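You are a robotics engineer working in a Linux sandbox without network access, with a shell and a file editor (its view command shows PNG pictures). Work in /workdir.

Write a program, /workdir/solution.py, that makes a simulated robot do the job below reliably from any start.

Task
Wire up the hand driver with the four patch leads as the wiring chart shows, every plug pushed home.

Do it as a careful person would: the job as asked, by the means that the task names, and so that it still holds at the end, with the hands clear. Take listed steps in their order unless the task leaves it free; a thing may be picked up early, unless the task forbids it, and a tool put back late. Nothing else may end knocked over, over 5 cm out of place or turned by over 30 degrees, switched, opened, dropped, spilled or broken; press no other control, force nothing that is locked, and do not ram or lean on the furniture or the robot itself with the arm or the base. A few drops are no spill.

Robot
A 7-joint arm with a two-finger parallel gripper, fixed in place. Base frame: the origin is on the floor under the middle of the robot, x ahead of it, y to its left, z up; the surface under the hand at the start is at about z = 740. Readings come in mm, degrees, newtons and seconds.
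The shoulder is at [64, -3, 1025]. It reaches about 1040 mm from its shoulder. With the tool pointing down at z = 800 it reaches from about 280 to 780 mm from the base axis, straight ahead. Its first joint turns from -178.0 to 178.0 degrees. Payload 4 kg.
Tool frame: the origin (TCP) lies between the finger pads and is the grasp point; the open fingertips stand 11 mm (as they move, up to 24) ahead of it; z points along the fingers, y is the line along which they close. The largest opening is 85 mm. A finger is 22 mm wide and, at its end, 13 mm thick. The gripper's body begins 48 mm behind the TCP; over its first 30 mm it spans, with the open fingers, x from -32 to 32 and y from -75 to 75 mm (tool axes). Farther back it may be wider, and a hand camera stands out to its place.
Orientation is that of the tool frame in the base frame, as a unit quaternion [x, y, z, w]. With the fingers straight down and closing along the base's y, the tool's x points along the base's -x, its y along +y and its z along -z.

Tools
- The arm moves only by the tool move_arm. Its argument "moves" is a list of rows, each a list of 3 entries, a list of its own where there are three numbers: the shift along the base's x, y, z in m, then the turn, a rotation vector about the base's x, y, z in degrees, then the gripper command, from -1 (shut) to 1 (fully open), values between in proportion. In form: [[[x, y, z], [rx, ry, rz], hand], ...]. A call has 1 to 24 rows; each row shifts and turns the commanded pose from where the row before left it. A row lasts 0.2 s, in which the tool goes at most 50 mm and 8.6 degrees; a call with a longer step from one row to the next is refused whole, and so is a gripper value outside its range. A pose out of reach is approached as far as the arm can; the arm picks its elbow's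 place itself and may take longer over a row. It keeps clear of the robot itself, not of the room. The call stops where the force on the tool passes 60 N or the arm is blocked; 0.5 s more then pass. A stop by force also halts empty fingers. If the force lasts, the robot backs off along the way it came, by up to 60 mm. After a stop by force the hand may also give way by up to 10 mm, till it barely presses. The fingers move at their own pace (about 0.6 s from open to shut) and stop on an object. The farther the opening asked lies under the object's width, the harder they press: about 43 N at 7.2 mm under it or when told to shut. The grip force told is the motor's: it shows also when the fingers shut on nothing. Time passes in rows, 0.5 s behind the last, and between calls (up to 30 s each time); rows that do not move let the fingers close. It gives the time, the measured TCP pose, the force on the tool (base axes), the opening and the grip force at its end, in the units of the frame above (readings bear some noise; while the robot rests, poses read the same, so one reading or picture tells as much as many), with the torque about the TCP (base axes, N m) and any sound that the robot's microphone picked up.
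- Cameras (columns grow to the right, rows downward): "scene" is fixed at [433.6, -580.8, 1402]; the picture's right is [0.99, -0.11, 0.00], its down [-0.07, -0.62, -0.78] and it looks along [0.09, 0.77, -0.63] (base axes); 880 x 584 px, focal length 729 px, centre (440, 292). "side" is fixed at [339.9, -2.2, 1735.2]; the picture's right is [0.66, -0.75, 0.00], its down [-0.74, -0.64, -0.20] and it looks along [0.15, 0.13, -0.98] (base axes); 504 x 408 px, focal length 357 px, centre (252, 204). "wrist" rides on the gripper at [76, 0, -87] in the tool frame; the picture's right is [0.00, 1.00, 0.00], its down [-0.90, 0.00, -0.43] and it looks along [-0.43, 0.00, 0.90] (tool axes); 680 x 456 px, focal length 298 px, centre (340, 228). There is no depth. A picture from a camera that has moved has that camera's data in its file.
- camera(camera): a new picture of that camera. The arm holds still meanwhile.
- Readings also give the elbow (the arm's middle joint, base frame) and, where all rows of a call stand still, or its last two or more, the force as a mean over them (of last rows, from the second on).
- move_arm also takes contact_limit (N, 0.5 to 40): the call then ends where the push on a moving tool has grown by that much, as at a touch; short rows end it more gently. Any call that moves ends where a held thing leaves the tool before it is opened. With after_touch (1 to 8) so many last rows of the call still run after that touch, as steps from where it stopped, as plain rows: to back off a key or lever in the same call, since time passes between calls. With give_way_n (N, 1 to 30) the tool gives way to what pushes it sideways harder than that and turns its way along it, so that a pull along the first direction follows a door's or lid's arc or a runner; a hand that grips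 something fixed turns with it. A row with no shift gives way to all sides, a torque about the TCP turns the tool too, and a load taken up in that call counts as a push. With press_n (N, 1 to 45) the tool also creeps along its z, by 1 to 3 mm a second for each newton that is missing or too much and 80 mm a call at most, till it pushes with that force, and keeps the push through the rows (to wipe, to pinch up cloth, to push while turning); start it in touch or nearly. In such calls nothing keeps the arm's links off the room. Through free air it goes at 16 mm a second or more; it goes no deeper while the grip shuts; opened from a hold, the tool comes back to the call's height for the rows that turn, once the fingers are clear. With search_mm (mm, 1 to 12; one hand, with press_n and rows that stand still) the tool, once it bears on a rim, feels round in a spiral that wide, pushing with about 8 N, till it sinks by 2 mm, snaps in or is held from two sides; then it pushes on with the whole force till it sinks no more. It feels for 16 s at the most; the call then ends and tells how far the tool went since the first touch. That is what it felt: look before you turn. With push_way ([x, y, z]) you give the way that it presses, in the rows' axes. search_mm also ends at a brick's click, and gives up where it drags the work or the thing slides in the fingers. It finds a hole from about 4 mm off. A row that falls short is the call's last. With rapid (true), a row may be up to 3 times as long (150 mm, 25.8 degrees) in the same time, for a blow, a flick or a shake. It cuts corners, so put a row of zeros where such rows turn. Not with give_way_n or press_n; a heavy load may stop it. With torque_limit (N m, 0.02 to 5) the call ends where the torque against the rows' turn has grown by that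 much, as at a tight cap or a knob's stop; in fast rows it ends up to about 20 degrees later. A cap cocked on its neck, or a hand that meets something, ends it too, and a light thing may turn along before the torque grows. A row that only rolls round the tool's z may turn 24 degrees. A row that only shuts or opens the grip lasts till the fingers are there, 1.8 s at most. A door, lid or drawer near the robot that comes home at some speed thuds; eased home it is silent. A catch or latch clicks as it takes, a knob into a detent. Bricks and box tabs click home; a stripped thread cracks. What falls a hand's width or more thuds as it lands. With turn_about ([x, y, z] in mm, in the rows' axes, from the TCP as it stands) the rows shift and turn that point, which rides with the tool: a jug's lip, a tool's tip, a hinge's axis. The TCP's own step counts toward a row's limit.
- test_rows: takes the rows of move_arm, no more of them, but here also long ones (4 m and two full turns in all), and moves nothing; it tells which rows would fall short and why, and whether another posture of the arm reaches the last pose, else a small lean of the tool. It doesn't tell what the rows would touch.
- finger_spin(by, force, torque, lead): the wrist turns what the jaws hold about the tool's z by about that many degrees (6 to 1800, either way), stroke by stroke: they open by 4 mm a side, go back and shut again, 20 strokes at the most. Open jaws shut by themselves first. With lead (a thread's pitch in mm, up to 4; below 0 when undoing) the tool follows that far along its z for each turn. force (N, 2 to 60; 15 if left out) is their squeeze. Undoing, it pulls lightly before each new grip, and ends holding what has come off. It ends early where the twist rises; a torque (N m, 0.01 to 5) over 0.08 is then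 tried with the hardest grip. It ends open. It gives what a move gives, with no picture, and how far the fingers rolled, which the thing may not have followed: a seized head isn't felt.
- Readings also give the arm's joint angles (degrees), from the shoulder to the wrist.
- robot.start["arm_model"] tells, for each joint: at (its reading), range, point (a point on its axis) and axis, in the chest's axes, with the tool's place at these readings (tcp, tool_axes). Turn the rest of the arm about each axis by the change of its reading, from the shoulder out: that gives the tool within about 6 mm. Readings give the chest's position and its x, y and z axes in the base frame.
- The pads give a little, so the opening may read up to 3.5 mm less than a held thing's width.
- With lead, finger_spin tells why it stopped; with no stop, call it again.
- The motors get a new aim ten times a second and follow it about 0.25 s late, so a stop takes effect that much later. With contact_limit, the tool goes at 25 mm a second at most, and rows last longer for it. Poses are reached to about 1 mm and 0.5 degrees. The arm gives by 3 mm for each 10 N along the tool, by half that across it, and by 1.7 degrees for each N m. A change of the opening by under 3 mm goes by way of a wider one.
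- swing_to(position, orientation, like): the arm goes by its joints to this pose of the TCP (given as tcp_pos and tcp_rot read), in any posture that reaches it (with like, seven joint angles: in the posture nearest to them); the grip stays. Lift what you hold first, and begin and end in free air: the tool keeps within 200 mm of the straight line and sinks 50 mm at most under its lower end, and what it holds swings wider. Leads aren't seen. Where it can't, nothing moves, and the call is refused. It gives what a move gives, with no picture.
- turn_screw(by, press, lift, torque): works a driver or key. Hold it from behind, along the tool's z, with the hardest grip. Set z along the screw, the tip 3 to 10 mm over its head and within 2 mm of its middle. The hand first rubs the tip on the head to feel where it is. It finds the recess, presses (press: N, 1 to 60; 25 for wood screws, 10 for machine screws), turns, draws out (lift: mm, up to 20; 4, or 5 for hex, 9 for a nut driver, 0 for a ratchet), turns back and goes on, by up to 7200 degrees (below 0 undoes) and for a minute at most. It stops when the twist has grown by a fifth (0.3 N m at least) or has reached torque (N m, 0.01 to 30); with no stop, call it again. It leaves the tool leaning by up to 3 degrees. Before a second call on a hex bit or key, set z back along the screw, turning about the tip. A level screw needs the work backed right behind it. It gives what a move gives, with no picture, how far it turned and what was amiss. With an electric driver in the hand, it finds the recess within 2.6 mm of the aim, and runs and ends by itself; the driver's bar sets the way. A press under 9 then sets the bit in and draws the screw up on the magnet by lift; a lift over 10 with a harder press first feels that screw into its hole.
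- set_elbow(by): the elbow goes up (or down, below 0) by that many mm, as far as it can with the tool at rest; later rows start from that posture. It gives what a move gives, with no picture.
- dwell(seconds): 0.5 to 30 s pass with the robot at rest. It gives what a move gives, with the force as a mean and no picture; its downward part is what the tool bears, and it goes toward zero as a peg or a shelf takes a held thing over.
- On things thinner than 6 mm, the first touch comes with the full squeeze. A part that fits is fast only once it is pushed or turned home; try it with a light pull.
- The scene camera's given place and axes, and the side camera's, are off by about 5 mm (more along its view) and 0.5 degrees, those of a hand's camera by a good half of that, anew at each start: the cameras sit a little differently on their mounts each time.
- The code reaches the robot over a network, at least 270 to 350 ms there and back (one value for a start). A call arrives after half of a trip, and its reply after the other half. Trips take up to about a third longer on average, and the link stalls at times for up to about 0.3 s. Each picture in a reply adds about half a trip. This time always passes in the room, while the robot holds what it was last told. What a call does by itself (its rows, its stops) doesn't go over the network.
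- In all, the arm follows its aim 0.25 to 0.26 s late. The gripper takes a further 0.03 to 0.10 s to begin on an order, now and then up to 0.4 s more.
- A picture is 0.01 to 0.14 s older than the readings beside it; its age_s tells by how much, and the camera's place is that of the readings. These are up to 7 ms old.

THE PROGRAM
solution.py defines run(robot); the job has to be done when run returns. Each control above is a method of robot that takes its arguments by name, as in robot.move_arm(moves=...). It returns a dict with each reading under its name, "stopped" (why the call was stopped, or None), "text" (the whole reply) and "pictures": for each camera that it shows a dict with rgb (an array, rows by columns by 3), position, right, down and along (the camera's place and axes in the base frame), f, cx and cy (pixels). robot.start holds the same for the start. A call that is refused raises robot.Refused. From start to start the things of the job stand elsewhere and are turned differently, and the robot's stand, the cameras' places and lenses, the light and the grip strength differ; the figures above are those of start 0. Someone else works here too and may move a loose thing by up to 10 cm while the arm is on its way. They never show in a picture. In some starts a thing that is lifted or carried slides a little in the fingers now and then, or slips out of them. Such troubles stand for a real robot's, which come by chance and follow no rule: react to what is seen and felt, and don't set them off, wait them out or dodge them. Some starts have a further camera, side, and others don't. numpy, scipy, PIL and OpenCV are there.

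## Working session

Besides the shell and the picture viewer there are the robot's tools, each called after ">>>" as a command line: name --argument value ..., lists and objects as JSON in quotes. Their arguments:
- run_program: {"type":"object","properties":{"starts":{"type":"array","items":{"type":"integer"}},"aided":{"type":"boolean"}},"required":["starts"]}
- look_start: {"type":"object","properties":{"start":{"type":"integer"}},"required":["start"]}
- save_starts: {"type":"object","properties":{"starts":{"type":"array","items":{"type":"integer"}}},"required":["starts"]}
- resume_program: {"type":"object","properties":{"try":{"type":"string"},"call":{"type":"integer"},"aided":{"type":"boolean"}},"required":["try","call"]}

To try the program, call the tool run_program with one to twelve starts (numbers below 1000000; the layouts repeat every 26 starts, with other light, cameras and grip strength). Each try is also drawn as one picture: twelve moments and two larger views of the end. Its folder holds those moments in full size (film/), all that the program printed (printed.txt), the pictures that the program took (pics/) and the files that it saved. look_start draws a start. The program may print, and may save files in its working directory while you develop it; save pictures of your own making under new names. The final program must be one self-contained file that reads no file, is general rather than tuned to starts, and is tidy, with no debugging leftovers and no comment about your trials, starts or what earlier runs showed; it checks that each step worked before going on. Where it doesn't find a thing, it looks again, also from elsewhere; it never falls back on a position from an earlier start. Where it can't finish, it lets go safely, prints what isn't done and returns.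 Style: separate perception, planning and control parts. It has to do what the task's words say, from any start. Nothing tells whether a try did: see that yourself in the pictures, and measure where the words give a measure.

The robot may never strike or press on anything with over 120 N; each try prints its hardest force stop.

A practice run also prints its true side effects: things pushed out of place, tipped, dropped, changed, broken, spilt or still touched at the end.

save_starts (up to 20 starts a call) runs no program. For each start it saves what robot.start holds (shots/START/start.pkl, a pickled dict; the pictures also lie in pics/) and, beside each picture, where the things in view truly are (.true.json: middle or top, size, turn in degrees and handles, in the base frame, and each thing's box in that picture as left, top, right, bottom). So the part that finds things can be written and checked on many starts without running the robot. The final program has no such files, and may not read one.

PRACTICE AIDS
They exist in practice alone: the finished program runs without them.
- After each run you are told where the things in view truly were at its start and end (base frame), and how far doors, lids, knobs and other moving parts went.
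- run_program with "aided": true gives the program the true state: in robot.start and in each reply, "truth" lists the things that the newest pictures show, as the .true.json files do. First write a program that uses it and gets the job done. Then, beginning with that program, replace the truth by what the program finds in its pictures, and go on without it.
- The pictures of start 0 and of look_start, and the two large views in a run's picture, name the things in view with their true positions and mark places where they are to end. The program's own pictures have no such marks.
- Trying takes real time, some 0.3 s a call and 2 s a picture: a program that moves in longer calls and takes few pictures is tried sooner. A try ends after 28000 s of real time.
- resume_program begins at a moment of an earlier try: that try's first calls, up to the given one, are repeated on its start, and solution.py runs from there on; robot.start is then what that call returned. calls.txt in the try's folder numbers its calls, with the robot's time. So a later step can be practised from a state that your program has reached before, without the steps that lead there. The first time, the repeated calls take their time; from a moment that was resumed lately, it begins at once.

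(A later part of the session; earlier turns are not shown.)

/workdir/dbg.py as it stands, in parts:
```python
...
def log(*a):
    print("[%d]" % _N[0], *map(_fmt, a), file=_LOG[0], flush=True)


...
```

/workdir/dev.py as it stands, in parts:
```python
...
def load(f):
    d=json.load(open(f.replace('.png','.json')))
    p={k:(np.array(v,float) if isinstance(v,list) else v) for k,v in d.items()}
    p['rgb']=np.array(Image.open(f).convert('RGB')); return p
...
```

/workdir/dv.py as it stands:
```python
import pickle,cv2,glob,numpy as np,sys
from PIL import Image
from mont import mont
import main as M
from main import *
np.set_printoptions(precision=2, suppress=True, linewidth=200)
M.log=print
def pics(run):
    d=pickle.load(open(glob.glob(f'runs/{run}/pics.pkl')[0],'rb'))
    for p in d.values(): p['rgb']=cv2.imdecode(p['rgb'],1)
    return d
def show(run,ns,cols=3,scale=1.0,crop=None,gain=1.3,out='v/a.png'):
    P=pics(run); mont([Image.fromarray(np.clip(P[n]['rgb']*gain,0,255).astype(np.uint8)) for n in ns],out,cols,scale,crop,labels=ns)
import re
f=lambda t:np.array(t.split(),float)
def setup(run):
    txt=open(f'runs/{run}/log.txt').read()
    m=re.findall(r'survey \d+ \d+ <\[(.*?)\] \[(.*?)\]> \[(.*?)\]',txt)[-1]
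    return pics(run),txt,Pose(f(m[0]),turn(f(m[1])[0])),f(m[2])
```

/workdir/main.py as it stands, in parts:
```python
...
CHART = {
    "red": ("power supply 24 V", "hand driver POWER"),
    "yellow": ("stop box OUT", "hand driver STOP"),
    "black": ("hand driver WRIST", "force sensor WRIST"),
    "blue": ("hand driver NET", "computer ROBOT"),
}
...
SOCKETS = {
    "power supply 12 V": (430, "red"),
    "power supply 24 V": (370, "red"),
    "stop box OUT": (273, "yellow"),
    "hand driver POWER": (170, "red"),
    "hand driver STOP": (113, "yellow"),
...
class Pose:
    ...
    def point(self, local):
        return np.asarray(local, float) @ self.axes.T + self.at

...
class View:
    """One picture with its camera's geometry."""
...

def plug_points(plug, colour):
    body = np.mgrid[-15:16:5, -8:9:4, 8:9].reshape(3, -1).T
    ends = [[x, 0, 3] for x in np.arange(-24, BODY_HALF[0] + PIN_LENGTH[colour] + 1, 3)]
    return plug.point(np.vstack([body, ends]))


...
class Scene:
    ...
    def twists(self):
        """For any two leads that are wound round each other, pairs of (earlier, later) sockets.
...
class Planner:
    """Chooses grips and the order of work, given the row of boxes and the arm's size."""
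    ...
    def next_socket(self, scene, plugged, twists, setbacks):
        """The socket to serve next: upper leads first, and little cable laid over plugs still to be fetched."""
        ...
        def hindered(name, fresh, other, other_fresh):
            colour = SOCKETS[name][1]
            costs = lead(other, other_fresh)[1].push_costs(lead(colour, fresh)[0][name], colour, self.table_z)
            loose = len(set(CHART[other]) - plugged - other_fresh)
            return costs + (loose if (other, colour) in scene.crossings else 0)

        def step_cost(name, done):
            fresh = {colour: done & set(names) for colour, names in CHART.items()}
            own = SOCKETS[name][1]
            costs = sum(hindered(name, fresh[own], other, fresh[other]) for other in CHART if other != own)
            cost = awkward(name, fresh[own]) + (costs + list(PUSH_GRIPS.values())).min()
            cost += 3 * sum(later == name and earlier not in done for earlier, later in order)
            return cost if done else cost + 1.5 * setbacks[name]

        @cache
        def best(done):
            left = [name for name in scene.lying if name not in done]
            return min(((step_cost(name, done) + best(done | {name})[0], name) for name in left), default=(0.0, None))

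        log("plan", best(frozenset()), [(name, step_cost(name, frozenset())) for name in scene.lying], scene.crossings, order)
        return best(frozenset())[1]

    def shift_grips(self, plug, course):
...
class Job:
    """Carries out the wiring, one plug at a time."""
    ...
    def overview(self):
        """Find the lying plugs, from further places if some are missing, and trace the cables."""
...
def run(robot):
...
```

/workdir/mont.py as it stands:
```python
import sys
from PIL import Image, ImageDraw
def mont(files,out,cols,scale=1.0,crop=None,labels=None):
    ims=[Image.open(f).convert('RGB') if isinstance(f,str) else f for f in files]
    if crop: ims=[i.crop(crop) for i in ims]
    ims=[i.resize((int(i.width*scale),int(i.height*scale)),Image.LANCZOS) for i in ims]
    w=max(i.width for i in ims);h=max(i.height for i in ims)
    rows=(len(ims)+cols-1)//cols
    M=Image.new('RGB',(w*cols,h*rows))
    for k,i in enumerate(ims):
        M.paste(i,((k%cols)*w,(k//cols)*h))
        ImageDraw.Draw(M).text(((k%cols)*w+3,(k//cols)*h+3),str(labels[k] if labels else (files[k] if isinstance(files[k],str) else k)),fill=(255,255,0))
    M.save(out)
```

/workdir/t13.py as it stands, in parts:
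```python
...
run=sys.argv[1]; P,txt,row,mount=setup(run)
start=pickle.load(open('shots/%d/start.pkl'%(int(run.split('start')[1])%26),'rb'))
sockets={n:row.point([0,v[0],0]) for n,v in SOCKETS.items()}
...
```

>>> run_program --starts '[72,73,76,83,81,82,100,109,96,90,75,88]'

```text
start 72: the program ran to its end; ended at 455 s after 212 calls; force stops 0; side effects: none; picture: runs/015_start72/film.png
truly, at the start (base frame, mm): red patch lead middle [343.0, 360.0, 743.0]; red plug middle [462.0, 396.0, 748.0], turned -97.0 degrees; red plug middle [450.0, 296.0, 748.0], turned -97.0 degrees; yellow patch lead middle [400.0, 188.0, 744.0]; yellow plug middle [523.0, 241.0, 748.0], turned -89.0 degrees; yellow plug middle [525.0, 141.0, 748.0], turned -89.0 degrees; black patch lead middle [439.0, 138.0, 743.0]; black plug middle [556.0, 188.0, 748.0], turned -90.0 degrees; black plug middle [556.0, 88.0, 748.0], turned -90.0 degrees; blue patch lead middle [398.0, -20.0, 743.0]; blue plug middle [522.0, 3.0, 748.0], turned -103.0 degrees; blue plug middle [500.0, -94.0, 748.0], turned -103.0 degrees
truly, at the end (base frame, mm): red patch lead middle [504.0, 385.0, 758.0]; red plug middle [609.0, 485.0, 777.0], turned -90.0 degrees; red plug middle [609.0, 285.0, 777.0], turned -90.0 degrees; yellow patch lead middle [500.0, 309.0, 758.0]; yellow plug middle [620.0, 388.0, 776.0], turned -90.0 degrees; yellow plug middle [619.0, 228.0, 776.0], turned -90.0 degrees; black patch lead middle [503.0, 79.0, 757.0]; black plug middle [612.0, 172.0, 776.0], turned -90.0 degrees; black plug middle [612.0, -17.0, 776.0], turned -90.0 degrees; blue patch lead middle [505.0, 11.0, 759.0]; blue plug middle [611.0, 115.0, 776.0], turned -89.0 degrees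; blue plug middle [611.0, -92.0, 777.0], turned -91.0 degrees
All four leads are plugged in.

start 73: the program ran to its end; ended at 441 s after 205 calls; force stops 0; side effects: none; picture: runs/015_start73/film.png
truly, at the start (base frame, mm): red patch lead middle [358.0, 362.0, 743.0]; red plug middle [469.0, 417.0, 748.0], turned -88.0 degrees; red plug middle [474.0, 318.0, 748.0], turned -87.0 degrees; yellow patch lead middle [402.0, 239.0, 744.0]; yellow plug middle [531.0, 275.0, 748.0], turned -96.0 degrees; yellow plug middle [521.0, 176.0, 748.0], turned -96.0 degrees; black patch lead middle [378.0, 179.0, 743.0]; black plug middle [499.0, 219.0, 748.0], turned -95.0 degrees; black plug middle [490.0, 119.0, 748.0], turned -95.0 degrees; blue patch lead middle [426.0, -164.0, 743.0]; blue plug middle [506.0, -67.0, 748.0], turned -63.0 degrees; blue plug middle [552.0, -156.0, 748.0], turned -63.0 degrees
truly, at the end (base frame, mm): red patch lead middle [504.0, 335.0, 758.0]; red plug middle [609.0, 435.0, 777.0], turned -90.0 degrees; red plug middle [609.0, 235.0, 776.0], turned -90.0 degrees; yellow patch lead middle [525.0, 212.0, 763.0]; yellow plug middle [620.0, 338.0, 776.0], turned -90.0 degrees; yellow plug middle [620.0, 178.0, 776.0], turned -89.0 degrees; black patch lead middle [504.0, 35.0, 757.0]; black plug middle [612.0, 122.0, 776.0], turned -90.0 degrees; black plug middle [612.0, -67.0, 776.0], turned -90.0 degrees; blue patch lead middle [506.0, -39.0, 758.0]; blue plug middle [611.0, 65.0, 777.0], turned -90.0 degrees; blue plug middle [611.0, -142.0, 776.0], turned -90.0 degrees
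All four leads are plugged in.

start 76: the program ran to its end; ended at 415 s after 195 calls; force stops 0; side effects: none; picture: runs/015_start76/film.png
truly, at the start (base frame, mm): red patch lead middle [478.0, 321.0, 743.0]; red plug middle [592.0, 373.0, 748.0], turned -89.0 degrees; red plug middle [593.0, 273.0, 748.0], turned -89.0 degrees; yellow patch lead middle [483.0, 263.0, 744.0]; yellow plug middle [606.0, 316.0, 748.0], turned -89.0 degrees; yellow plug middle [608.0, 216.0, 748.0], turned -89.0 degrees; black patch lead middle [494.0, 141.0, 743.0]; black plug middle [618.0, 168.0, 748.0], turned -101.0 degrees; black plug middle [599.0, 70.0, 748.0], turned -101.0 degrees; blue patch lead middle [492.0, -128.0, 743.0]; blue plug middle [576.0, -34.0, 748.0], turned -65.0 degrees; blue plug middle [618.0, -124.0, 748.0], turned -65.0 degrees
truly, at the end (base frame, mm): red patch lead middle [554.0, 386.0, 759.0]; red plug middle [659.0, 485.0, 777.0], turned -90.0 degrees; red plug middle [659.0, 285.0, 777.0], turned -90.0 degrees; yellow patch lead middle [550.0, 307.0, 758.0]; yellow plug middle [670.0, 388.0, 776.0], turned -90.0 degrees; yellow plug middle [670.0, 228.0, 776.0], turned -90.0 degrees; black patch lead middle [553.0, 78.0, 757.0]; black plug middle [662.0, 172.0, 776.0], turned -90.0 degrees; black plug middle [662.0, -17.0, 776.0], turned -90.0 degrees; blue patch lead middle [555.0, 12.0, 759.0]; blue plug middle [661.0, 115.0, 776.0], turned -90.0 degrees; blue plug middle [661.0, -92.0, 777.0], turned -90.0 degrees
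All four leads are plugged in.

start 83: the program ran to its end; ended at 450 s after 194 calls; force stops 0; side effects: none; picture: runs/015_start83/film.png
truly, at the start (base frame, mm): red patch lead middle [358.0, 372.0, 743.0]; red plug middle [482.0, 387.0, 748.0], turned -106.0 degrees; red plug middle [454.0, 292.0, 748.0], turned -106.0 degrees; yellow patch lead middle [481.0, 218.0, 744.0]; yellow plug middle [576.0, 318.0, 748.0], turned -64.0 degrees; yellow plug middle [611.0, 225.0, 748.0], turned -63.0 degrees; black patch lead middle [495.0, 113.0, 744.0]; black plug middle [599.0, 175.0, 748.0], turned -85.0 degrees; black plug middle [621.0, 80.0, 748.0], turned -83.0 degrees; blue patch lead middle [418.0, 104.0, 744.0]; blue plug middle [557.0, 119.0, 748.0], turned -99.0 degrees; blue plug middle [504.0, 35.0, 748.0], turned -100.0 degrees
truly, at the end (base frame, mm): red patch lead middle [555.0, 385.0, 758.0]; red plug middle [660.0, 485.0, 777.0], turned -90.0 degrees; red plug middle [660.0, 285.0, 776.0], turned -90.0 degrees; yellow patch lead middle [559.0, 281.0, 757.0]; yellow plug middle [670.0, 388.0, 776.0], turned -90.0 degrees; yellow plug middle [670.0, 228.0, 776.0], turned -90.0 degrees; black patch lead middle [566.0, 110.0, 758.0]; black plug middle [662.0, 172.0, 776.0], turned -90.0 degrees; black plug middle [662.0, -17.0, 776.0], turned -91.0 degrees; blue patch lead middle [555.0, 10.0, 758.0]; blue plug middle [661.0, 115.0, 776.0], turned -89.0 degrees; blue plug middle [661.0, -92.0, 776.0], turned -90.0 degrees
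All four leads are plugged in.

start 81: the program ran to its end; ended at 485 s after 224 calls; force stops 0; side effects: none; picture: runs/015_start81/film.png
truly, at the start (base frame, mm): red patch lead middle [268.0, 210.0, 744.0]; red plug middle [349.0, 307.0, 748.0], turned -64.0 degrees; red plug middle [392.0, 209.0, 748.0], turned -64.0 degrees; yellow patch lead middle [382.0, 220.0, 744.0]; yellow plug middle [507.0, 261.0, 748.0], turned -96.0 degrees; yellow plug middle [506.0, 161.0, 748.0], turned -95.0 degrees; black patch lead middle [359.0, 194.0, 743.0]; black plug middle [485.0, 207.0, 748.0], turned -110.0 degrees; black plug middle [454.0, 111.0, 748.0], turned -107.0 degrees; blue patch lead middle [354.0, -116.0, 743.0]; blue plug middle [458.0, -45.0, 748.0], turned -79.0 degrees; blue plug middle [477.0, -144.0, 748.0], turned -79.0 degrees
truly, at the end (base frame, mm): red patch lead middle [477.0, 293.0, 767.0]; red plug middle [559.0, 434.0, 776.0], turned -87.0 degrees; red plug middle [559.0, 234.0, 776.0], turned -86.0 degrees; yellow patch lead middle [450.0, 254.0, 760.0]; yellow plug middle [570.0, 338.0, 776.0], turned -90.0 degrees; yellow plug middle [570.0, 178.0, 776.0], turned -90.0 degrees; black patch lead middle [490.0, 80.0, 766.0]; black plug middle [562.0, 122.0, 776.0], turned -91.0 degrees; black plug middle [562.0, -66.0, 776.0], turned -92.0 degrees; blue patch lead middle [456.0, -40.0, 757.0]; blue plug middle [561.0, 65.0, 777.0], turned -89.0 degrees; blue plug middle [561.0, -142.0, 776.0], turned -91.0 degrees
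All four leads are plugged in.

start 82: the program ran to its end; ended at 439 s after 205 calls; force stops 0; side effects: none; picture: runs/015_start82/film.png
truly, at the start (base frame, mm): red patch lead middle [453.0, 337.0, 744.0]; red plug middle [555.0, 409.0, 748.0], turned -82.0 degrees; red plug middle [575.0, 310.0, 748.0], turned -78.0 degrees; yellow patch lead middle [457.0, 306.0, 743.0]; yellow plug middle [579.0, 362.0, 748.0], turned -87.0 degrees; yellow plug middle [583.0, 262.0, 748.0], turned -87.0 degrees; black patch lead middle [432.0, 184.0, 744.0]; black plug middle [552.0, 224.0, 748.0], turned -95.0 degrees; black plug middle [544.0, 124.0, 748.0], turned -95.0 degrees; blue patch lead middle [503.0, 118.0, 743.0]; blue plug middle [614.0, 178.0, 748.0], turned -85.0 degrees; blue plug middle [623.0, 79.0, 748.0], turned -85.0 degrees
truly, at the end (base frame, mm): red patch lead middle [554.0, 435.0, 759.0]; red plug middle [659.0, 535.0, 777.0], turned -90.0 degrees; red plug middle [659.0, 335.0, 776.0], turned -90.0 degrees; yellow patch lead middle [553.0, 361.0, 753.0]; yellow plug middle [670.0, 438.0, 776.0], turned -90.0 degrees; yellow plug middle [670.0, 278.0, 776.0], turned -90.0 degrees; black patch lead middle [553.0, 125.0, 757.0]; black plug middle [662.0, 222.0, 776.0], turned -90.0 degrees; black plug middle [662.0, 33.0, 776.0], turned -90.0 degrees; blue patch lead middle [556.0, 69.0, 758.0]; blue plug middle [661.0, 165.0, 777.0], turned -90.0 degrees; blue plug middle [661.0, -42.0, 777.0], turned -91.0 degrees
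All four leads are plugged in.

start 100: the program ran to its end; ended at 446 s after 187 calls; force stops 0; side effects: none; picture: runs/015_start100/film.png
truly, at the start (base frame, mm): red patch lead middle [468.0, 312.0, 743.0]; red plug middle [537.0, 416.0, 748.0], turned -57.0 degrees; red plug middle [591.0, 332.0, 748.0], turned -57.0 degrees; yellow patch lead middle [440.0, 176.0, 743.0]; yellow plug middle [561.0, 234.0, 748.0], turned -87.0 degrees; yellow plug middle [567.0, 134.0, 748.0], turned -87.0 degrees; black patch lead middle [380.0, 62.0, 744.0]; black plug middle [459.0, 161.0, 748.0], turned -61.0 degrees; black plug middle [506.0, 73.0, 748.0], turned -62.0 degrees; blue patch lead middle [456.0, -116.0, 743.0]; blue plug middle [572.0, -65.0, 748.0], turned -90.0 degrees; blue plug middle [572.0, -165.0, 748.0], turned -90.0 degrees
truly, at the end (base frame, mm): red patch lead middle [504.0, 286.0, 759.0]; red plug middle [609.0, 385.0, 777.0], turned -90.0 degrees; red plug middle [609.0, 185.0, 777.0], turned -90.0 degrees; yellow patch lead middle [501.0, 206.0, 757.0]; yellow plug middle [620.0, 288.0, 776.0], turned -90.0 degrees; yellow plug middle [620.0, 128.0, 776.0], turned -90.0 degrees; black patch lead middle [503.0, -23.0, 758.0]; black plug middle [612.0, 72.0, 776.0], turned -90.0 degrees; black plug middle [612.0, -117.0, 776.0], turned -90.0 degrees; blue patch lead middle [505.0, -89.0, 758.0]; blue plug middle [611.0, 15.0, 777.0], turned -90.0 degrees; blue plug middle [611.0, -192.0, 777.0], turned -90.0 degrees
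All four leads are plugged in.

start 109: the program ran to its end; ended at 435 s after 197 calls; force stops 0; side effects: none; picture: runs/015_start109/film.png
truly, at the start (base frame, mm): red patch lead middle [358.0, 372.0, 743.0]; red plug middle [482.0, 387.0, 748.0], turned -106.0 degrees; red plug middle [454.0, 292.0, 748.0], turned -106.0 degrees; yellow patch lead middle [481.0, 218.0, 744.0]; yellow plug middle [576.0, 318.0, 748.0], turned -64.0 degrees; yellow plug middle [611.0, 225.0, 748.0], turned -63.0 degrees; black patch lead middle [495.0, 113.0, 744.0]; black plug middle [599.0, 175.0, 748.0], turned -85.0 degrees; black plug middle [621.0, 80.0, 748.0], turned -83.0 degrees; blue patch lead middle [418.0, 104.0, 744.0]; blue plug middle [557.0, 119.0, 748.0], turned -99.0 degrees; blue plug middle [504.0, 35.0, 748.0], turned -100.0 degrees
truly, at the end (base frame, mm): red patch lead middle [555.0, 385.0, 759.0]; red plug middle [659.0, 485.0, 777.0], turned -90.0 degrees; red plug middle [659.0, 285.0, 777.0], turned -90.0 degrees; yellow patch lead middle [559.0, 280.0, 758.0]; yellow plug middle [670.0, 388.0, 776.0], turned -90.0 degrees; yellow plug middle [670.0, 228.0, 776.0], turned -90.0 degrees; black patch lead middle [566.0, 109.0, 758.0]; black plug middle [662.0, 172.0, 776.0], turned -90.0 degrees; black plug middle [662.0, -17.0, 776.0], turned -90.0 degrees; blue patch lead middle [555.0, 10.0, 758.0]; blue plug middle [661.0, 114.0, 776.0], turned -89.0 degrees; blue plug middle [661.0, -92.0, 776.0], turned -91.0 degrees
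All four leads are plugged in.

start 96: the program ran to its end; ended at 391 s after 182 calls; force stops 0; side effects: none; picture: runs/015_start96/film.png
truly, at the start (base frame, mm): red patch lead middle [445.0, 221.0, 743.0]; red plug middle [520.0, 321.0, 748.0], turned -62.0 degrees; red plug middle [571.0, 233.0, 748.0], turned -61.0 degrees; yellow patch lead middle [429.0, 230.0, 746.0]; yellow plug middle [554.0, 275.0, 748.0], turned -91.0 degrees; yellow plug middle [553.0, 175.0, 748.0], turned -93.0 degrees; black patch lead middle [441.0, 99.0, 743.0]; black plug middle [566.0, 125.0, 748.0], turned -105.0 degrees; black plug middle [544.0, 27.0, 748.0], turned -103.0 degrees; blue patch lead middle [455.0, -140.0, 743.0]; blue plug middle [540.0, -47.0, 748.0], turned -66.0 degrees; blue plug middle [581.0, -138.0, 748.0], turned -66.0 degrees
truly, at the end (base frame, mm): red patch lead middle [505.0, 336.0, 759.0]; red plug middle [609.0, 435.0, 777.0], turned -90.0 degrees; red plug middle [609.0, 235.0, 777.0], turned -90.0 degrees; yellow patch lead middle [500.0, 257.0, 758.0]; yellow plug middle [620.0, 338.0, 776.0], turned -90.0 degrees; yellow plug middle [620.0, 178.0, 776.0], turned -90.0 degrees; black patch lead middle [503.0, 28.0, 757.0]; black plug middle [612.0, 122.0, 776.0], turned -90.0 degrees; black plug middle [612.0, -67.0, 776.0], turned -90.0 degrees; blue patch lead middle [505.0, -38.0, 760.0]; blue plug middle [611.0, 65.0, 776.0], turned -90.0 degrees; blue plug middle [611.0, -142.0, 777.0], turned -90.0 degrees
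All four leads are plugged in.

start 90: the program ran to its end; ended at 570 s after 236 calls; force stops 0; side effects: none; picture: runs/015_start90/film.png
truly, at the start (base frame, mm): red patch lead middle [422.0, 435.0, 743.0]; red plug middle [546.0, 441.0, 748.0], turned -111.0 degrees; red plug middle [511.0, 348.0, 748.0], turned -112.0 degrees; yellow patch lead middle [488.0, 318.0, 743.0]; yellow plug middle [613.0, 366.0, 748.0], turned -91.0 degrees; yellow plug middle [612.0, 266.0, 748.0], turned -91.0 degrees; black patch lead middle [461.0, 138.0, 743.0]; black plug middle [554.0, 224.0, 748.0], turned -70.0 degrees; black plug middle [588.0, 130.0, 748.0], turned -70.0 degrees; blue patch lead middle [476.0, 1.0, 743.0]; blue plug middle [574.0, 81.0, 748.0], turned -74.0 degrees; blue plug middle [602.0, -16.0, 748.0], turned -74.0 degrees
truly, at the end (base frame, mm): red patch lead middle [554.0, 435.0, 759.0]; red plug middle [659.0, 535.0, 776.0], turned -90.0 degrees; red plug middle [660.0, 335.0, 777.0], turned -90.0 degrees; yellow patch lead middle [551.0, 361.0, 756.0]; yellow plug middle [670.0, 438.0, 776.0], turned -90.0 degrees; yellow plug middle [670.0, 278.0, 776.0], turned -90.0 degrees; black patch lead middle [553.0, 127.0, 757.0]; black plug middle [662.0, 222.0, 776.0], turned -90.0 degrees; black plug middle [662.0, 33.0, 776.0], turned -90.0 degrees; blue patch lead middle [556.0, 63.0, 758.0]; blue plug middle [661.0, 165.0, 776.0], turned -90.0 degrees; blue plug middle [661.0, -42.0, 777.0], turned -90.0 degrees
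All four leads are plugged in.

start 75: the program ran to its end; ended at 469 s after 207 calls; force stops 0; side effects: none; picture: runs/015_start75/film.png
truly, at the start (base frame, mm): red patch lead middle [413.0, 518.0, 743.0]; red plug middle [530.0, 560.0, 748.0], turned -94.0 degrees; red plug middle [523.0, 460.0, 748.0], turned -94.0 degrees; yellow patch lead middle [349.0, 286.0, 743.0]; yellow plug middle [454.0, 369.0, 748.0], turned -74.0 degrees; yellow plug middle [482.0, 273.0, 748.0], turned -74.0 degrees; black patch lead middle [397.0, 167.0, 743.0]; black plug middle [512.0, 219.0, 748.0], turned -89.0 degrees; black plug middle [514.0, 119.0, 748.0], turned -89.0 degrees; blue patch lead middle [360.0, 13.0, 743.0]; blue plug middle [477.0, 60.0, 748.0], turned -92.0 degrees; blue plug middle [475.0, -40.0, 748.0], turned -92.0 degrees; wiring chart middle [778.0, 257.0, 913.0], turned -90.0 degrees
truly, at the end (base frame, mm): red patch lead middle [454.0, 435.0, 760.0]; red plug middle [559.0, 535.0, 777.0], turned -90.0 degrees; red plug middle [559.0, 335.0, 777.0], turned -90.0 degrees; yellow patch lead middle [450.0, 358.0, 756.0]; yellow plug middle [570.0, 438.0, 776.0], turned -90.0 degrees; yellow plug middle [570.0, 278.0, 776.0], turned -90.0 degrees; black patch lead middle [453.0, 129.0, 757.0]; black plug middle [562.0, 222.0, 776.0], turned -90.0 degrees; black plug middle [562.0, 33.0, 776.0], turned -90.0 degrees; blue patch lead middle [455.0, 61.0, 759.0]; blue plug middle [561.0, 165.0, 777.0], turned -90.0 degrees; blue plug middle [561.0, -42.0, 776.0], turned -91.0 degrees
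All four leads are plugged in.

start 88: the program ran to its end; ended at 466 s after 215 calls; force stops 0; side effects: none; picture: runs/015_start88/film.png
truly, at the start (base frame, mm): red patch lead middle [277.0, 320.0, 744.0]; red plug middle [401.0, 321.0, 748.0], turned -113.0 degrees; red plug middle [362.0, 229.0, 748.0], turned -113.0 degrees; yellow patch lead middle [345.0, 220.0, 743.0]; yellow plug middle [472.0, 264.0, 748.0], turned -93.0 degrees; yellow plug middle [467.0, 164.0, 748.0], turned -93.0 degrees; black patch lead middle [354.0, 18.0, 744.0]; black plug middle [426.0, 113.0, 748.0], turned -54.0 degrees; black plug middle [485.0, 32.0, 748.0], turned -54.0 degrees; blue patch lead middle [300.0, 14.0, 743.0]; blue plug middle [416.0, 64.0, 748.0], turned -90.0 degrees; blue plug middle [416.0, -36.0, 748.0], turned -90.0 degrees; wiring chart middle [782.0, 155.0, 913.0], turned -89.0 degrees
truly, at the end (base frame, mm): red patch lead middle [454.0, 334.0, 760.0]; red plug middle [559.0, 435.0, 777.0], turned -90.0 degrees; red plug middle [559.0, 235.0, 777.0], turned -90.0 degrees; yellow patch lead middle [451.0, 258.0, 757.0]; yellow plug middle [570.0, 338.0, 776.0], turned -90.0 degrees; yellow plug middle [570.0, 178.0, 776.0], turned -90.0 degrees; black patch lead middle [453.0, 30.0, 758.0]; black plug middle [562.0, 122.0, 776.0], turned -90.0 degrees; black plug middle [562.0, -67.0, 776.0], turned -90.0 degrees; blue patch lead middle [455.0, -37.0, 759.0]; blue plug middle [561.0, 65.0, 777.0], turned -90.0 degrees; blue plug middle [561.0, -142.0, 776.0], turned -91.0 degrees
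All four leads are plugged in.
```

```bash
cd /workdir && grep -E "TROUBLE|shift|behind|refused|slid in|None$" runs/015_*/log.txt | cut -c6-200; grep -h "pull" runs/015*/log.txt | awk '{print $3,$4}' | sort -n | sed -n '1,4p;$p'; grep -h "then" runs/015*/log.txt | tr -d '[]' | awk '{print $3}' | sort -n | sed -n '1,2p;$p'; grep -E "serve|plan" runs/015_start81/log.txt | cut -c1-60,200-420 | head -30
```

```text
015_start72/log.txt:[168] shift <[552.4  86.7 746.8] [ 0.2 -0.  -0. ]> grip [13.  -0.  21.6] [-180.   -0.  180.] by [  0.15 -50.     0.  ] 0.00 20.00
015_start75/log.txt:[82] shift <[523.4 461.3 747.7] [-3.7 -0.  -0. ]> grip [-11.   -0.   21.6] [-180.   -0.  180.] by [ 2.27 34.93  0.  ] 3.71 20.00
015_start81/log.txt:[70] TROUBLE hand driver POWER the plug has slid in the fingers
015_start81/log.txt:[160] shift <[531.8 147.  747.4] [36.3  0.  -0. ]> grip [-99.25   7.85  17.6 ] [162.45   0.   180.  ] by [-38.98 -31.32   0.  ] 0.00 1.00
015_start82/log.txt:[61] shift <[604.3 455.5 746.8] [8.4 0.  0. ]> grip [-6.63  0.   23.15] [-180.   10. -180.] by [-11.03  74.8    0.  ] -8.47 20.00
015_start88/log.txt:[105] shift <[406.7  79.  747. ] [80.2  0.   0. ]> grip [13.   0.  21.6] [-180.    0. -180.] by [-6.9  18.77  0.  ] -80.23 20.00
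015_start90/log.txt:[62] shift <[495.8 375.  746.7] [-75.8   0.    0. ]> grip [-2.5  0.  21.6] [  0.  -0. 180.] by [0. 0. 0.] 75.73 20.00
015_start90/log.txt:[163] shift <[511.3 370.2 746.7] [-54.6   0.   -0. ]> grip [ 5.64 -0.   23.93] [-180.  -20.  180.] by [3.43 6.63 0.  ] 54.56 20.00
2.28 0.20
2.39 0.10
2.43 -0.00
2.46 0.10
7.02 0.10
-6.11
-5.97
-1.84
[21] plan (10.24, computer ROBOT) ((power supply 24 V, 0.17)river NET, 0.01), (computer ROBOT, 0.03)) {('red', 'yellow'): [(106, 79)], ('red', 'black'): [(94, 81)], ('yellow', 'black'): [(57, 51)]} ()
[23] serve computer ROBOT <[ 476.7 -143.5  747.4] [10.9 -0. 
[41] plan (10.32, hand driver WRIST) ((power supply 24 V, 0.d driver NET, 0.02)) {('red', 'yellow'): [(106, 79)], ('red', 'black'): [(94, 80)], ('yellow', 'black'): [(57, 50)]} ()
[43] serve hand driver WRIST <[484.3 207.5 747.4] [-19.8   0
[60] plan (11.77, hand driver POWER) ((power supply 24 V, 4.d', 'yellow'): [(110, 79)], ('red', 'black'): [(103, 78)], ('yellow', 'black'): [(76, 72)], ('black', 'red'): [(57, 123)], ('black', 'yellow'): [(38, 108)]} ((hand driver POWER, hand driver WRIST), (hand driver POWER, for
[62] serve hand driver POWER <[409.7 195.7 747.4] [25.8 -0. 
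[76] plan (12.59, hand driver NET) ((power supply 24 V, 4.16', 'yellow'): [(80, 76)], ('red', 'black'): [(84, 84)], ('yellow', 'black'): [(84, 90)], ('black', 'red'): [(55, 108)], ('black', 'yellow'): [(28, 121)]} ((hand driver POWER, hand driver WRIST), (hand driver POWER, force 
[78] serve hand driver NET <[457.4 -45.1 747.4] [10.9 -0.  -
[97] plan (11.89, hand driver POWER) ((power supply 24 V, 4.], ('red', 'black'): [(84, 84)], ('yellow', 'black'): [(83, 90)], ('black', 'red'): [(56, 107)], ('black', 'yellow'): [(28, 121)]} ((hand driver POWER, hand driver WRIST), (hand driver POWER, force sensor WRIST), (hand dr
[99] serve hand driver POWER <[479.5 237.7 747.4] [18.9 -0. 
[118] plan (8.13, power supply 24 V) ((power supply 24 V, 1.)], ('yellow', 'black'): [(84, 90)], ('black', 'red'): [(41, 89)], ('black', 'yellow'): [(27, 121)]} ((hand driver STOP, hand driver WRIST), (hand driver STOP, force sensor WRIST), (hand driver STOP, stop box OUT))
[120] serve power supply 24 V <[354.5 333.9 747.4] [66.4 -0.
[137] plan (6.08, force sensor WRIST) ((stop box OUT, 3.03),(93, 99)], ('black', 'red'): [(49, 95)]} ((hand driver STOP, hand driver WRIST), (hand driver STOP, force sensor WRIST), (hand driver STOP, stop box OUT))
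[139] serve force sensor WRIST <[470.2  80.8 747.4] [-28.2  
[157] plan (11.01, hand driver STOP) ((stop box OUT, 3.23), OP, hand driver WRIST), (hand driver STOP, force sensor WRIST), (hand driver STOP, stop box OUT))
[160] serve hand driver STOP <[531.8 147.  747.4] [36.3  0. 
[170] plan (1.22, hand driver STOP) ((stop box OUT, 3.45), ([(84, 20)]} ((hand driver STOP, hand driver WRIST), (hand driver STOP, force sensor WRIST), (hand driver STOP, stop box OUT))
[172] serve hand driver STOP <[502.6 101.9 747.4] [19.3  0. 
[192] plan (0.08, stop box OUT) ((stop box OUT, 0.08)) {('re
[194] serve stop box OUT <[479.  253.7 747.4] [-0. -0.  0.]>
```

```bash
cd /workdir && python -c "
from dv import *
import re
t=open('runs/015_start81/log.txt').read()
ns=[int(n) for n in re.findall(r'\[(\d+)\] lying',t)]
print(ns)
P=pics('015_start81'); last=sorted(P)[-4]
show('015_start81',ns[:11]+[last],cols=4,scale=1.0,crop=(100,20,580,280))
"
```

```text
[21, 41, 60, 76, 97, 118, 137, 157, 170, 192]
```

View /workdir/v/a.png

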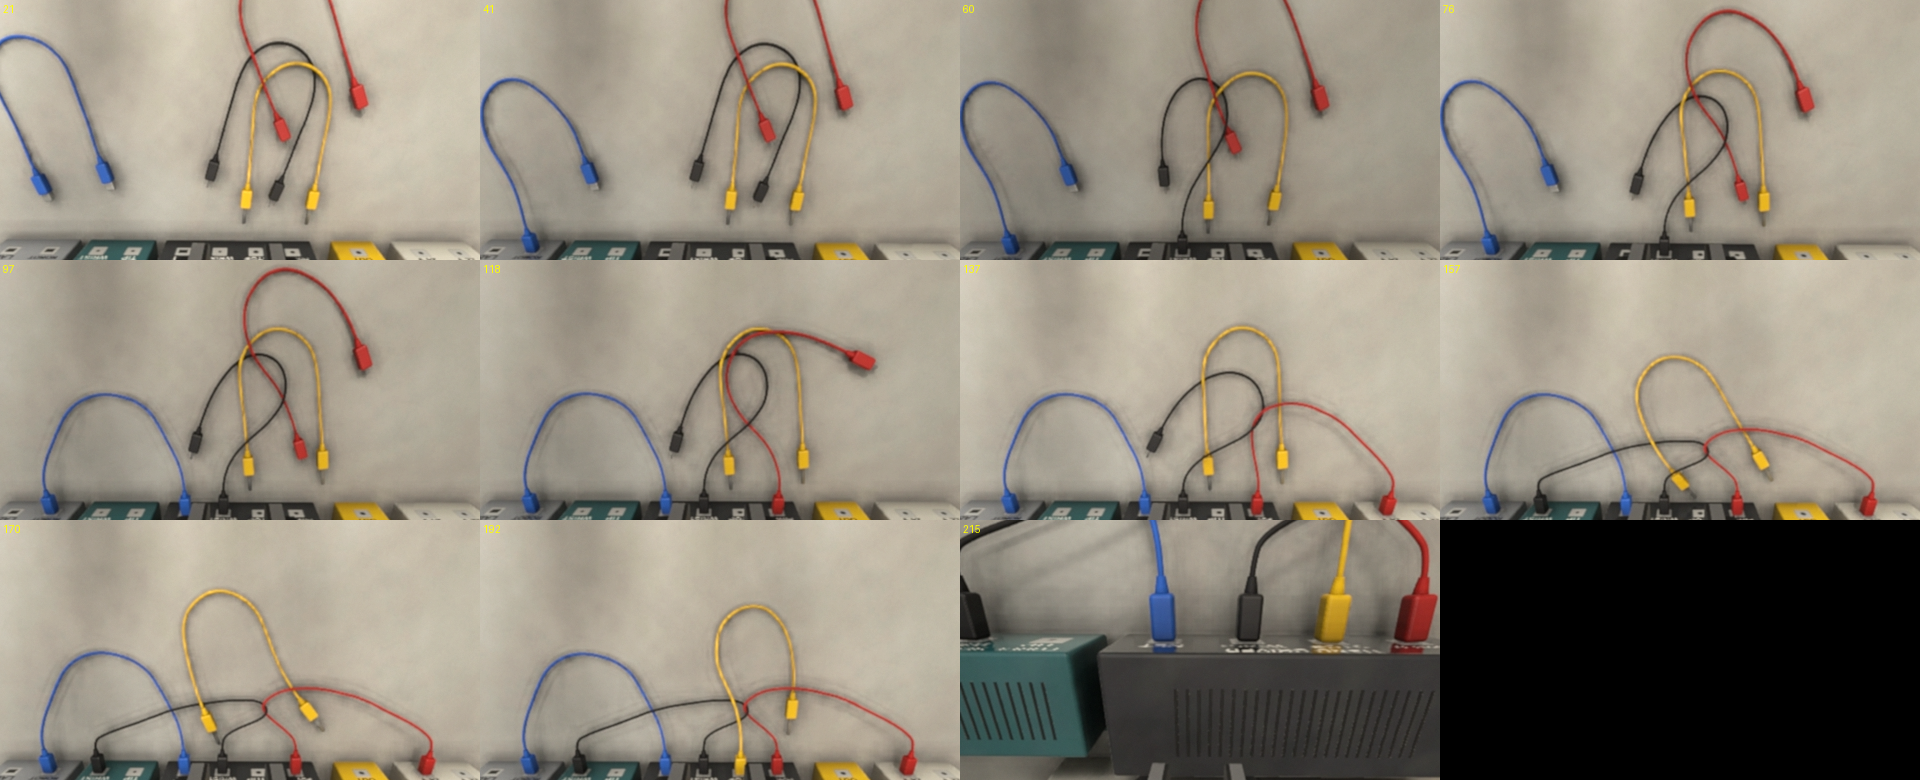

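```bash
cd /workdir && cat > t17.py <<'E'
# predicted orders for several weights of going under another lead
import sys,pickle,glob,re
from dv import *
from multiprocessing import Pool
src=open('main.py').read()
def variant(w):
    s=src.replace("(loose if (other, colour) in scene.crossings else 0)","((%s if {other, colour} in ({'red','yellow'},{'black','blue'}) else %s) * loose if (other, colour) in scene.crossings else 0)"%w)
    s=s.replace("        return best(frozenset())[1]\n","        done=frozenset(); out=[]\n        while best(done)[1]:\n            n=best(done)[1]; out.append((n,step_cost(n,done))); done|={n}\n        return out\n")
    import types; m=types.ModuleType('v'); sys.modules['v']=m; exec(s,m.__dict__); m.log=lambda *a:None; return m
short=lambda n:SOCKETS[n][1][:3]+('L' if CHART[SOCKETS[n][1]][0]==n else 'R')
def one(run):
    P,txt,row,mount=setup(run); n=int(re.search(r'\[(\d+)\] lying',txt)[1]); L=int(run.split('start')[1])%26
    start=pickle.load(open('shots/%d/start.pkl'%L,'rb')); out=[]
    for w in ((1,1),(1,2),(1,3)):
        m=variant(w); rw=m.Pose(row.at,row.axes)
        class A:
            def __init__(s): s.n=n
            def aim_gap(s,g): pass
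            def travel(s,*a,**k): pass
            def take_posture(s): return True
            def look(s):
                s.n=min(k for k in P if k>=s.n); v=m.View(P[s.n],mount); s.n+=1; return v
        class Rb: pass
        Rb.start=start; j=m.Job(Rb); j.plan=m.Planner(rw,{k:rw.point([0,v[0],0]) for k,v in SOCKETS.items()},start); j.arm=A()
        sc=j.overview(); o=j.plan.next_socket(sc,set(),sc.twists(),j.setbacks)
        out.append(' '.join(short(k)+('(%.0f)'%c if c>1.5 else '') for k,c in o))
    names=[re.sub(r'\(\d+\)','',x) for x in out]
    return L,[a[:3]+'/'+b[:3] for a,b in sc.crossings],out if len(set(names))>1 else out[:1]
runs={}
for r in sorted(glob.glob('runs/01[345]*')): runs[int(r.split('start')[1])%26]=r[5:]
with Pool(4) as p:
    for L,c,o in p.map(one,[runs[k] for k in sorted(runs)]):
        print(L,' '.join(c)); [print('     ',x) for x in o]
E
time python t17.py
```

```text
0 red/yel yel/red bla/yel
      bluR bluL blaR blaL redR(5) yelL(2) redL yelR
1 
      blaL bluR bluL blaR(3) yelR redR yelL redL
2 red/yel
      blaL bluR bluL blaR redL yelR redR(5) yelL
3 red/yel red/bla yel/bla
      bluR blaL(4) redR yelL(3) redL yelR bluL blaR
      redR yelL(3) redL yelR bluR bluL blaR blaL(6)
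      redR yelL(3) redL yelR bluR bluL blaR blaL(6)
4 red/yel bla/blu
      redR yelL(2) redL yelR blaL blaR bluR bluL
5 yel/bla bla/yel blu/bla
      bluR bluL blaL(3) yelR(2) blaR(3) yelL redR redL
6 bla/blu
      blaR bluL blaL bluR yelR redL redR yelL
7 bla/blu
      blaR blaL redR yelL redL yelR bluR bluL
8 red/yel bla/blu
      blaL bluR blaR(2) bluL redL yelR redR(2) yelL
9 yel/red bla/blu
      blaR blaL yelR redL yelL redR bluR bluL
10 red/yel bla/blu
      redR yelL redL(2) yelR blaR bluR bluL(3) blaL
11 red/yel
      redR(2) redL blaR bluR bluL blaL yelL yelR
12 red/yel
      redL yelL redR yelR blaR bluL blaL bluR
13 
      yelR redR yelL bluL redL blaL blaR bluR
14 yel/bla
      redL yelL redR yelR bluR blaR bluL blaL
15 bla/blu
      redR yelL(2) redL yelR blaL bluL blaR bluR
16 red/yel yel/red
      blaL bluL blaR redR(2) yelL bluR redL yelR
17 
      redR yelL(2) redL yelR blaL bluL blaR bluR
18 yel/red
      blaL bluL blaR bluR yelR redL(2) yelL redR
19 blu/bla
      redR yelL(2) yelR bluR blaL blaR bluL redL
20 yel/bla
      redR redL yelL yelR bluL blaR(3) bluR blaL
21 yel/bla
      bluR redR yelR yelL bluL redL blaR blaL(2)
22 bla/yel
      bluR bluL blaR blaL yelR redR yelL redL
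23 
      bluR blaL bluL blaR yelR yelL redR(6) redL
24 yel/red
      yelR redL yelL(2) redR blaL bluL bluR blaR
25 
      bluL blaR bluR blaL redR yelL redL yelR
real	2m1.230s
user	3m24.233s
sys	0m16.581s
```

```bash
cd /workdir && cp main.py main_v5.py && python - <<'E'
s=open('main.py').read()
def rep(a,b,n=1):
    global s
    assert s.count(a)==n,(a,s.count(a))
    s=s.replace(a,b)
rep('''            return costs + (loose if (other, colour) in scene.crossings else 0)
''','''            return costs + (loose * hooking_cost(colour, other) if (other, colour) in scene.crossings else 0)
''')
rep('''def plug_points(plug, colour):''','''def hooking_cost(colour, other):
    """How bad it is to hook two leads into each other: those that do not cross when wired would be drawn taut."""
    low, high = sorted(SOCKETS[name][0] for name in CHART[colour])
    return 1.0 if sum(low < SOCKETS[name][0] < high for name in CHART[other]) == 1 else 2.0


def plug_points(plug, colour):''')
open('main.py','w').write(s)
E
python build.py; python t13.py 015_start81 21 | tail -1; cat main.py dbg.py > solution.py
```

```text
1439 lines; longest 120 0 over 120
hand driver POWER 2.507892370223999
```

>>> run_program --starts '[29,107,133,159,185,211]'

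```text
start 29: the program ran to its end; ended at 434 s after 205 calls; force stops 0; side effects: none; picture: runs/016_start29/film.png
truly, at the start (base frame, mm): red patch lead middle [268.0, 210.0, 744.0]; red plug middle [349.0, 307.0, 748.0], turned -64.0 degrees; red plug middle [392.0, 209.0, 748.0], turned -64.0 degrees; yellow patch lead middle [382.0, 220.0, 744.0]; yellow plug middle [507.0, 261.0, 748.0], turned -96.0 degrees; yellow plug middle [506.0, 161.0, 748.0], turned -95.0 degrees; black patch lead middle [359.0, 194.0, 743.0]; black plug middle [485.0, 207.0, 748.0], turned -110.0 degrees; black plug middle [454.0, 111.0, 748.0], turned -107.0 degrees; blue patch lead middle [354.0, -116.0, 743.0]; blue plug middle [458.0, -45.0, 748.0], turned -79.0 degrees; blue plug middle [477.0, -144.0, 748.0], turned -79.0 degrees; wiring chart middle [784.0, 150.0, 913.0], turned -90.0 degrees
truly, at the end (base frame, mm): red patch lead middle [454.0, 334.0, 758.0]; red plug middle [559.0, 435.0, 777.0], turned -90.0 degrees; red plug middle [559.0, 235.0, 776.0], turned -90.0 degrees; yellow patch lead middle [459.0, 230.0, 757.0]; yellow plug middle [570.0, 338.0, 776.0], turned -90.0 degrees; yellow plug middle [570.0, 178.0, 776.0], turned -90.0 degrees; black patch lead middle [466.0, 60.0, 759.0]; black plug middle [562.0, 122.0, 776.0], turned -90.0 degrees; black plug middle [562.0, -67.0, 776.0], turned -90.0 degrees; blue patch lead middle [456.0, -35.0, 757.0]; blue plug middle [561.0, 65.0, 776.0], turned -89.0 degrees; blue plug middle [561.0, -142.0, 777.0], turned -91.0 degrees
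All four leads are plugged in.

start 107: the program ran to its end; ended at 411 s after 184 calls; force stops 0; side effects: none; picture: runs/016_start107/film.png
truly, at the start (base frame, mm): red patch lead middle [268.0, 210.0, 744.0]; red plug middle [349.0, 307.0, 748.0], turned -64.0 degrees; red plug middle [392.0, 209.0, 748.0], turned -64.0 degrees; yellow patch lead middle [382.0, 220.0, 744.0]; yellow plug middle [507.0, 261.0, 748.0], turned -96.0 degrees; yellow plug middle [506.0, 161.0, 748.0], turned -95.0 degrees; black patch lead middle [359.0, 194.0, 743.0]; black plug middle [485.0, 207.0, 748.0], turned -110.0 degrees; black plug middle [454.0, 111.0, 748.0], turned -107.0 degrees; blue patch lead middle [354.0, -116.0, 743.0]; blue plug middle [458.0, -45.0, 748.0], turned -79.0 degrees; blue plug middle [477.0, -144.0, 748.0], turned -79.0 degrees; wiring chart middle [784.0, 150.0, 913.0], turned -90.0 degrees
truly, at the end (base frame, mm): red patch lead middle [454.0, 334.0, 759.0]; red plug middle [559.0, 435.0, 777.0], turned -90.0 degrees; red plug middle [559.0, 235.0, 777.0], turned -90.0 degrees; yellow patch lead middle [459.0, 230.0, 757.0]; yellow plug middle [570.0, 338.0, 776.0], turned -90.0 degrees; yellow plug middle [570.0, 178.0, 776.0], turned -90.0 degrees; black patch lead middle [466.0, 60.0, 759.0]; black plug middle [562.0, 122.0, 776.0], turned -90.0 degrees; black plug middle [562.0, -67.0, 776.0], turned -90.0 degrees; blue patch lead middle [456.0, -39.0, 757.0]; blue plug middle [561.0, 65.0, 777.0], turned -90.0 degrees; blue plug middle [561.0, -142.0, 777.0], turned -90.0 degrees
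All four leads are plugged in.

start 133: the program ran to its end; ended at 425 s after 191 calls; force stops 0; side effects: none; picture: runs/016_start133/film.png
truly, at the start (base frame, mm): red patch lead middle [268.0, 210.0, 744.0]; red plug middle [349.0, 307.0, 748.0], turned -64.0 degrees; red plug middle [392.0, 209.0, 748.0], turned -64.0 degrees; yellow patch lead middle [382.0, 220.0, 744.0]; yellow plug middle [507.0, 261.0, 748.0], turned -96.0 degrees; yellow plug middle [506.0, 161.0, 748.0], turned -95.0 degrees; black patch lead middle [359.0, 194.0, 743.0]; black plug middle [485.0, 207.0, 748.0], turned -110.0 degrees; black plug middle [454.0, 111.0, 748.0], turned -107.0 degrees; blue patch lead middle [354.0, -116.0, 743.0]; blue plug middle [458.0, -45.0, 748.0], turned -79.0 degrees; blue plug middle [477.0, -144.0, 748.0], turned -79.0 degrees
truly, at the end (base frame, mm): red patch lead middle [454.0, 334.0, 758.0]; red plug middle [559.0, 435.0, 777.0], turned -90.0 degrees; red plug middle [559.0, 235.0, 777.0], turned -90.0 degrees; yellow patch lead middle [459.0, 230.0, 757.0]; yellow plug middle [570.0, 338.0, 776.0], turned -90.0 degrees; yellow plug middle [570.0, 178.0, 776.0], turned -90.0 degrees; black patch lead middle [466.0, 59.0, 759.0]; black plug middle [562.0, 122.0, 776.0], turned -90.0 degrees; black plug middle [562.0, -67.0, 776.0], turned -90.0 degrees; blue patch lead middle [456.0, -39.0, 757.0]; blue plug middle [561.0, 65.0, 777.0], turned -90.0 degrees; blue plug middle [561.0, -142.0, 776.0], turned -90.0 degrees
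All four leads are plugged in.

start 159: the program ran to its end; ended at 437 s after 190 calls; force stops 0; side effects: none; picture: runs/016_start159/film.png
truly, at the start (base frame, mm): red patch lead middle [268.0, 210.0, 744.0]; red plug middle [349.0, 307.0, 748.0], turned -64.0 degrees; red plug middle [392.0, 209.0, 748.0], turned -64.0 degrees; yellow patch lead middle [382.0, 220.0, 744.0]; yellow plug middle [507.0, 261.0, 748.0], turned -96.0 degrees; yellow plug middle [506.0, 161.0, 748.0], turned -95.0 degrees; black patch lead middle [359.0, 194.0, 743.0]; black plug middle [485.0, 207.0, 748.0], turned -110.0 degrees; black plug middle [454.0, 111.0, 748.0], turned -107.0 degrees; blue patch lead middle [354.0, -116.0, 743.0]; blue plug middle [458.0, -45.0, 748.0], turned -79.0 degrees; blue plug middle [477.0, -144.0, 748.0], turned -79.0 degrees
truly, at the end (base frame, mm): red patch lead middle [454.0, 334.0, 759.0]; red plug middle [559.0, 435.0, 777.0], turned -90.0 degrees; red plug middle [559.0, 235.0, 777.0], turned -90.0 degrees; yellow patch lead middle [459.0, 230.0, 757.0]; yellow plug middle [570.0, 338.0, 776.0], turned -90.0 degrees; yellow plug middle [570.0, 178.0, 776.0], turned -90.0 degrees; black patch lead middle [466.0, 60.0, 759.0]; black plug middle [562.0, 122.0, 776.0], turned -90.0 degrees; black plug middle [562.0, -67.0, 776.0], turned -90.0 degrees; blue patch lead middle [456.0, -39.0, 757.0]; blue plug middle [561.0, 65.0, 777.0], turned -90.0 degrees; blue plug middle [561.0, -142.0, 776.0], turned -90.0 degrees
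All four leads are plugged in.

start 185: the program ran to its end; ended at 427 s after 192 calls; force stops 0; side effects: none; picture: runs/016_start185/film.png
truly, at the start (base frame, mm): red patch lead middle [268.0, 210.0, 744.0]; red plug middle [349.0, 307.0, 748.0], turned -64.0 degrees; red plug middle [392.0, 209.0, 748.0], turned -64.0 degrees; yellow patch lead middle [382.0, 220.0, 744.0]; yellow plug middle [507.0, 261.0, 748.0], turned -96.0 degrees; yellow plug middle [506.0, 161.0, 748.0], turned -95.0 degrees; black patch lead middle [359.0, 194.0, 743.0]; black plug middle [485.0, 207.0, 748.0], turned -110.0 degrees; black plug middle [454.0, 111.0, 748.0], turned -107.0 degrees; blue patch lead middle [354.0, -116.0, 743.0]; blue plug middle [458.0, -45.0, 748.0], turned -79.0 degrees; blue plug middle [477.0, -144.0, 748.0], turned -79.0 degrees
truly, at the end (base frame, mm): red patch lead middle [454.0, 334.0, 758.0]; red plug middle [559.0, 435.0, 777.0], turned -90.0 degrees; red plug middle [560.0, 235.0, 776.0], turned -90.0 degrees; yellow patch lead middle [459.0, 231.0, 757.0]; yellow plug middle [570.0, 338.0, 776.0], turned -90.0 degrees; yellow plug middle [570.0, 178.0, 776.0], turned -90.0 degrees; black patch lead middle [466.0, 60.0, 759.0]; black plug middle [562.0, 122.0, 776.0], turned -91.0 degrees; black plug middle [562.0, -67.0, 776.0], turned -90.0 degrees; blue patch lead middle [456.0, -39.0, 757.0]; blue plug middle [561.0, 65.0, 777.0], turned -90.0 degrees; blue plug middle [561.0, -142.0, 776.0], turned -90.0 degrees
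All four leads are plugged in.

start 211: the program ran to its end; ended at 418 s after 188 calls; force stops 0; side effects: none; picture: runs/016_start211/film.png
truly, at the start (base frame, mm): red patch lead middle [268.0, 210.0, 744.0]; red plug middle [349.0, 307.0, 748.0], turned -64.0 degrees; red plug middle [392.0, 210.0, 748.0], turned -64.0 degrees; yellow patch lead middle [382.0, 221.0, 744.0]; yellow plug middle [507.0, 262.0, 748.0], turned -96.0 degrees; yellow plug middle [506.0, 161.0, 748.0], turned -95.0 degrees; black patch lead middle [359.0, 194.0, 743.0]; black plug middle [485.0, 207.0, 748.0], turned -110.0 degrees; black plug middle [454.0, 111.0, 748.0], turned -107.0 degrees; blue patch lead middle [354.0, -116.0, 743.0]; blue plug middle [458.0, -45.0, 748.0], turned -79.0 degrees; blue plug middle [477.0, -143.0, 748.0], turned -79.0 degrees
truly, at the end (base frame, mm): red patch lead middle [454.0, 334.0, 758.0]; red plug middle [559.0, 435.0, 777.0], turned -90.0 degrees; red plug middle [559.0, 235.0, 777.0], turned -90.0 degrees; yellow patch lead middle [458.0, 231.0, 757.0]; yellow plug middle [570.0, 338.0, 776.0], turned -90.0 degrees; yellow plug middle [570.0, 178.0, 776.0], turned -90.0 degrees; black patch lead middle [466.0, 60.0, 759.0]; black plug middle [562.0, 122.0, 776.0], turned -91.0 degrees; black plug middle [562.0, -67.0, 776.0], turned -90.0 degrees; blue patch lead middle [456.0, -39.0, 757.0]; blue plug middle [561.0, 65.0, 777.0], turned -90.0 degrees; blue plug middle [561.0, -142.0, 777.0], turned -90.0 degrees
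All four leads are plugged in.
```

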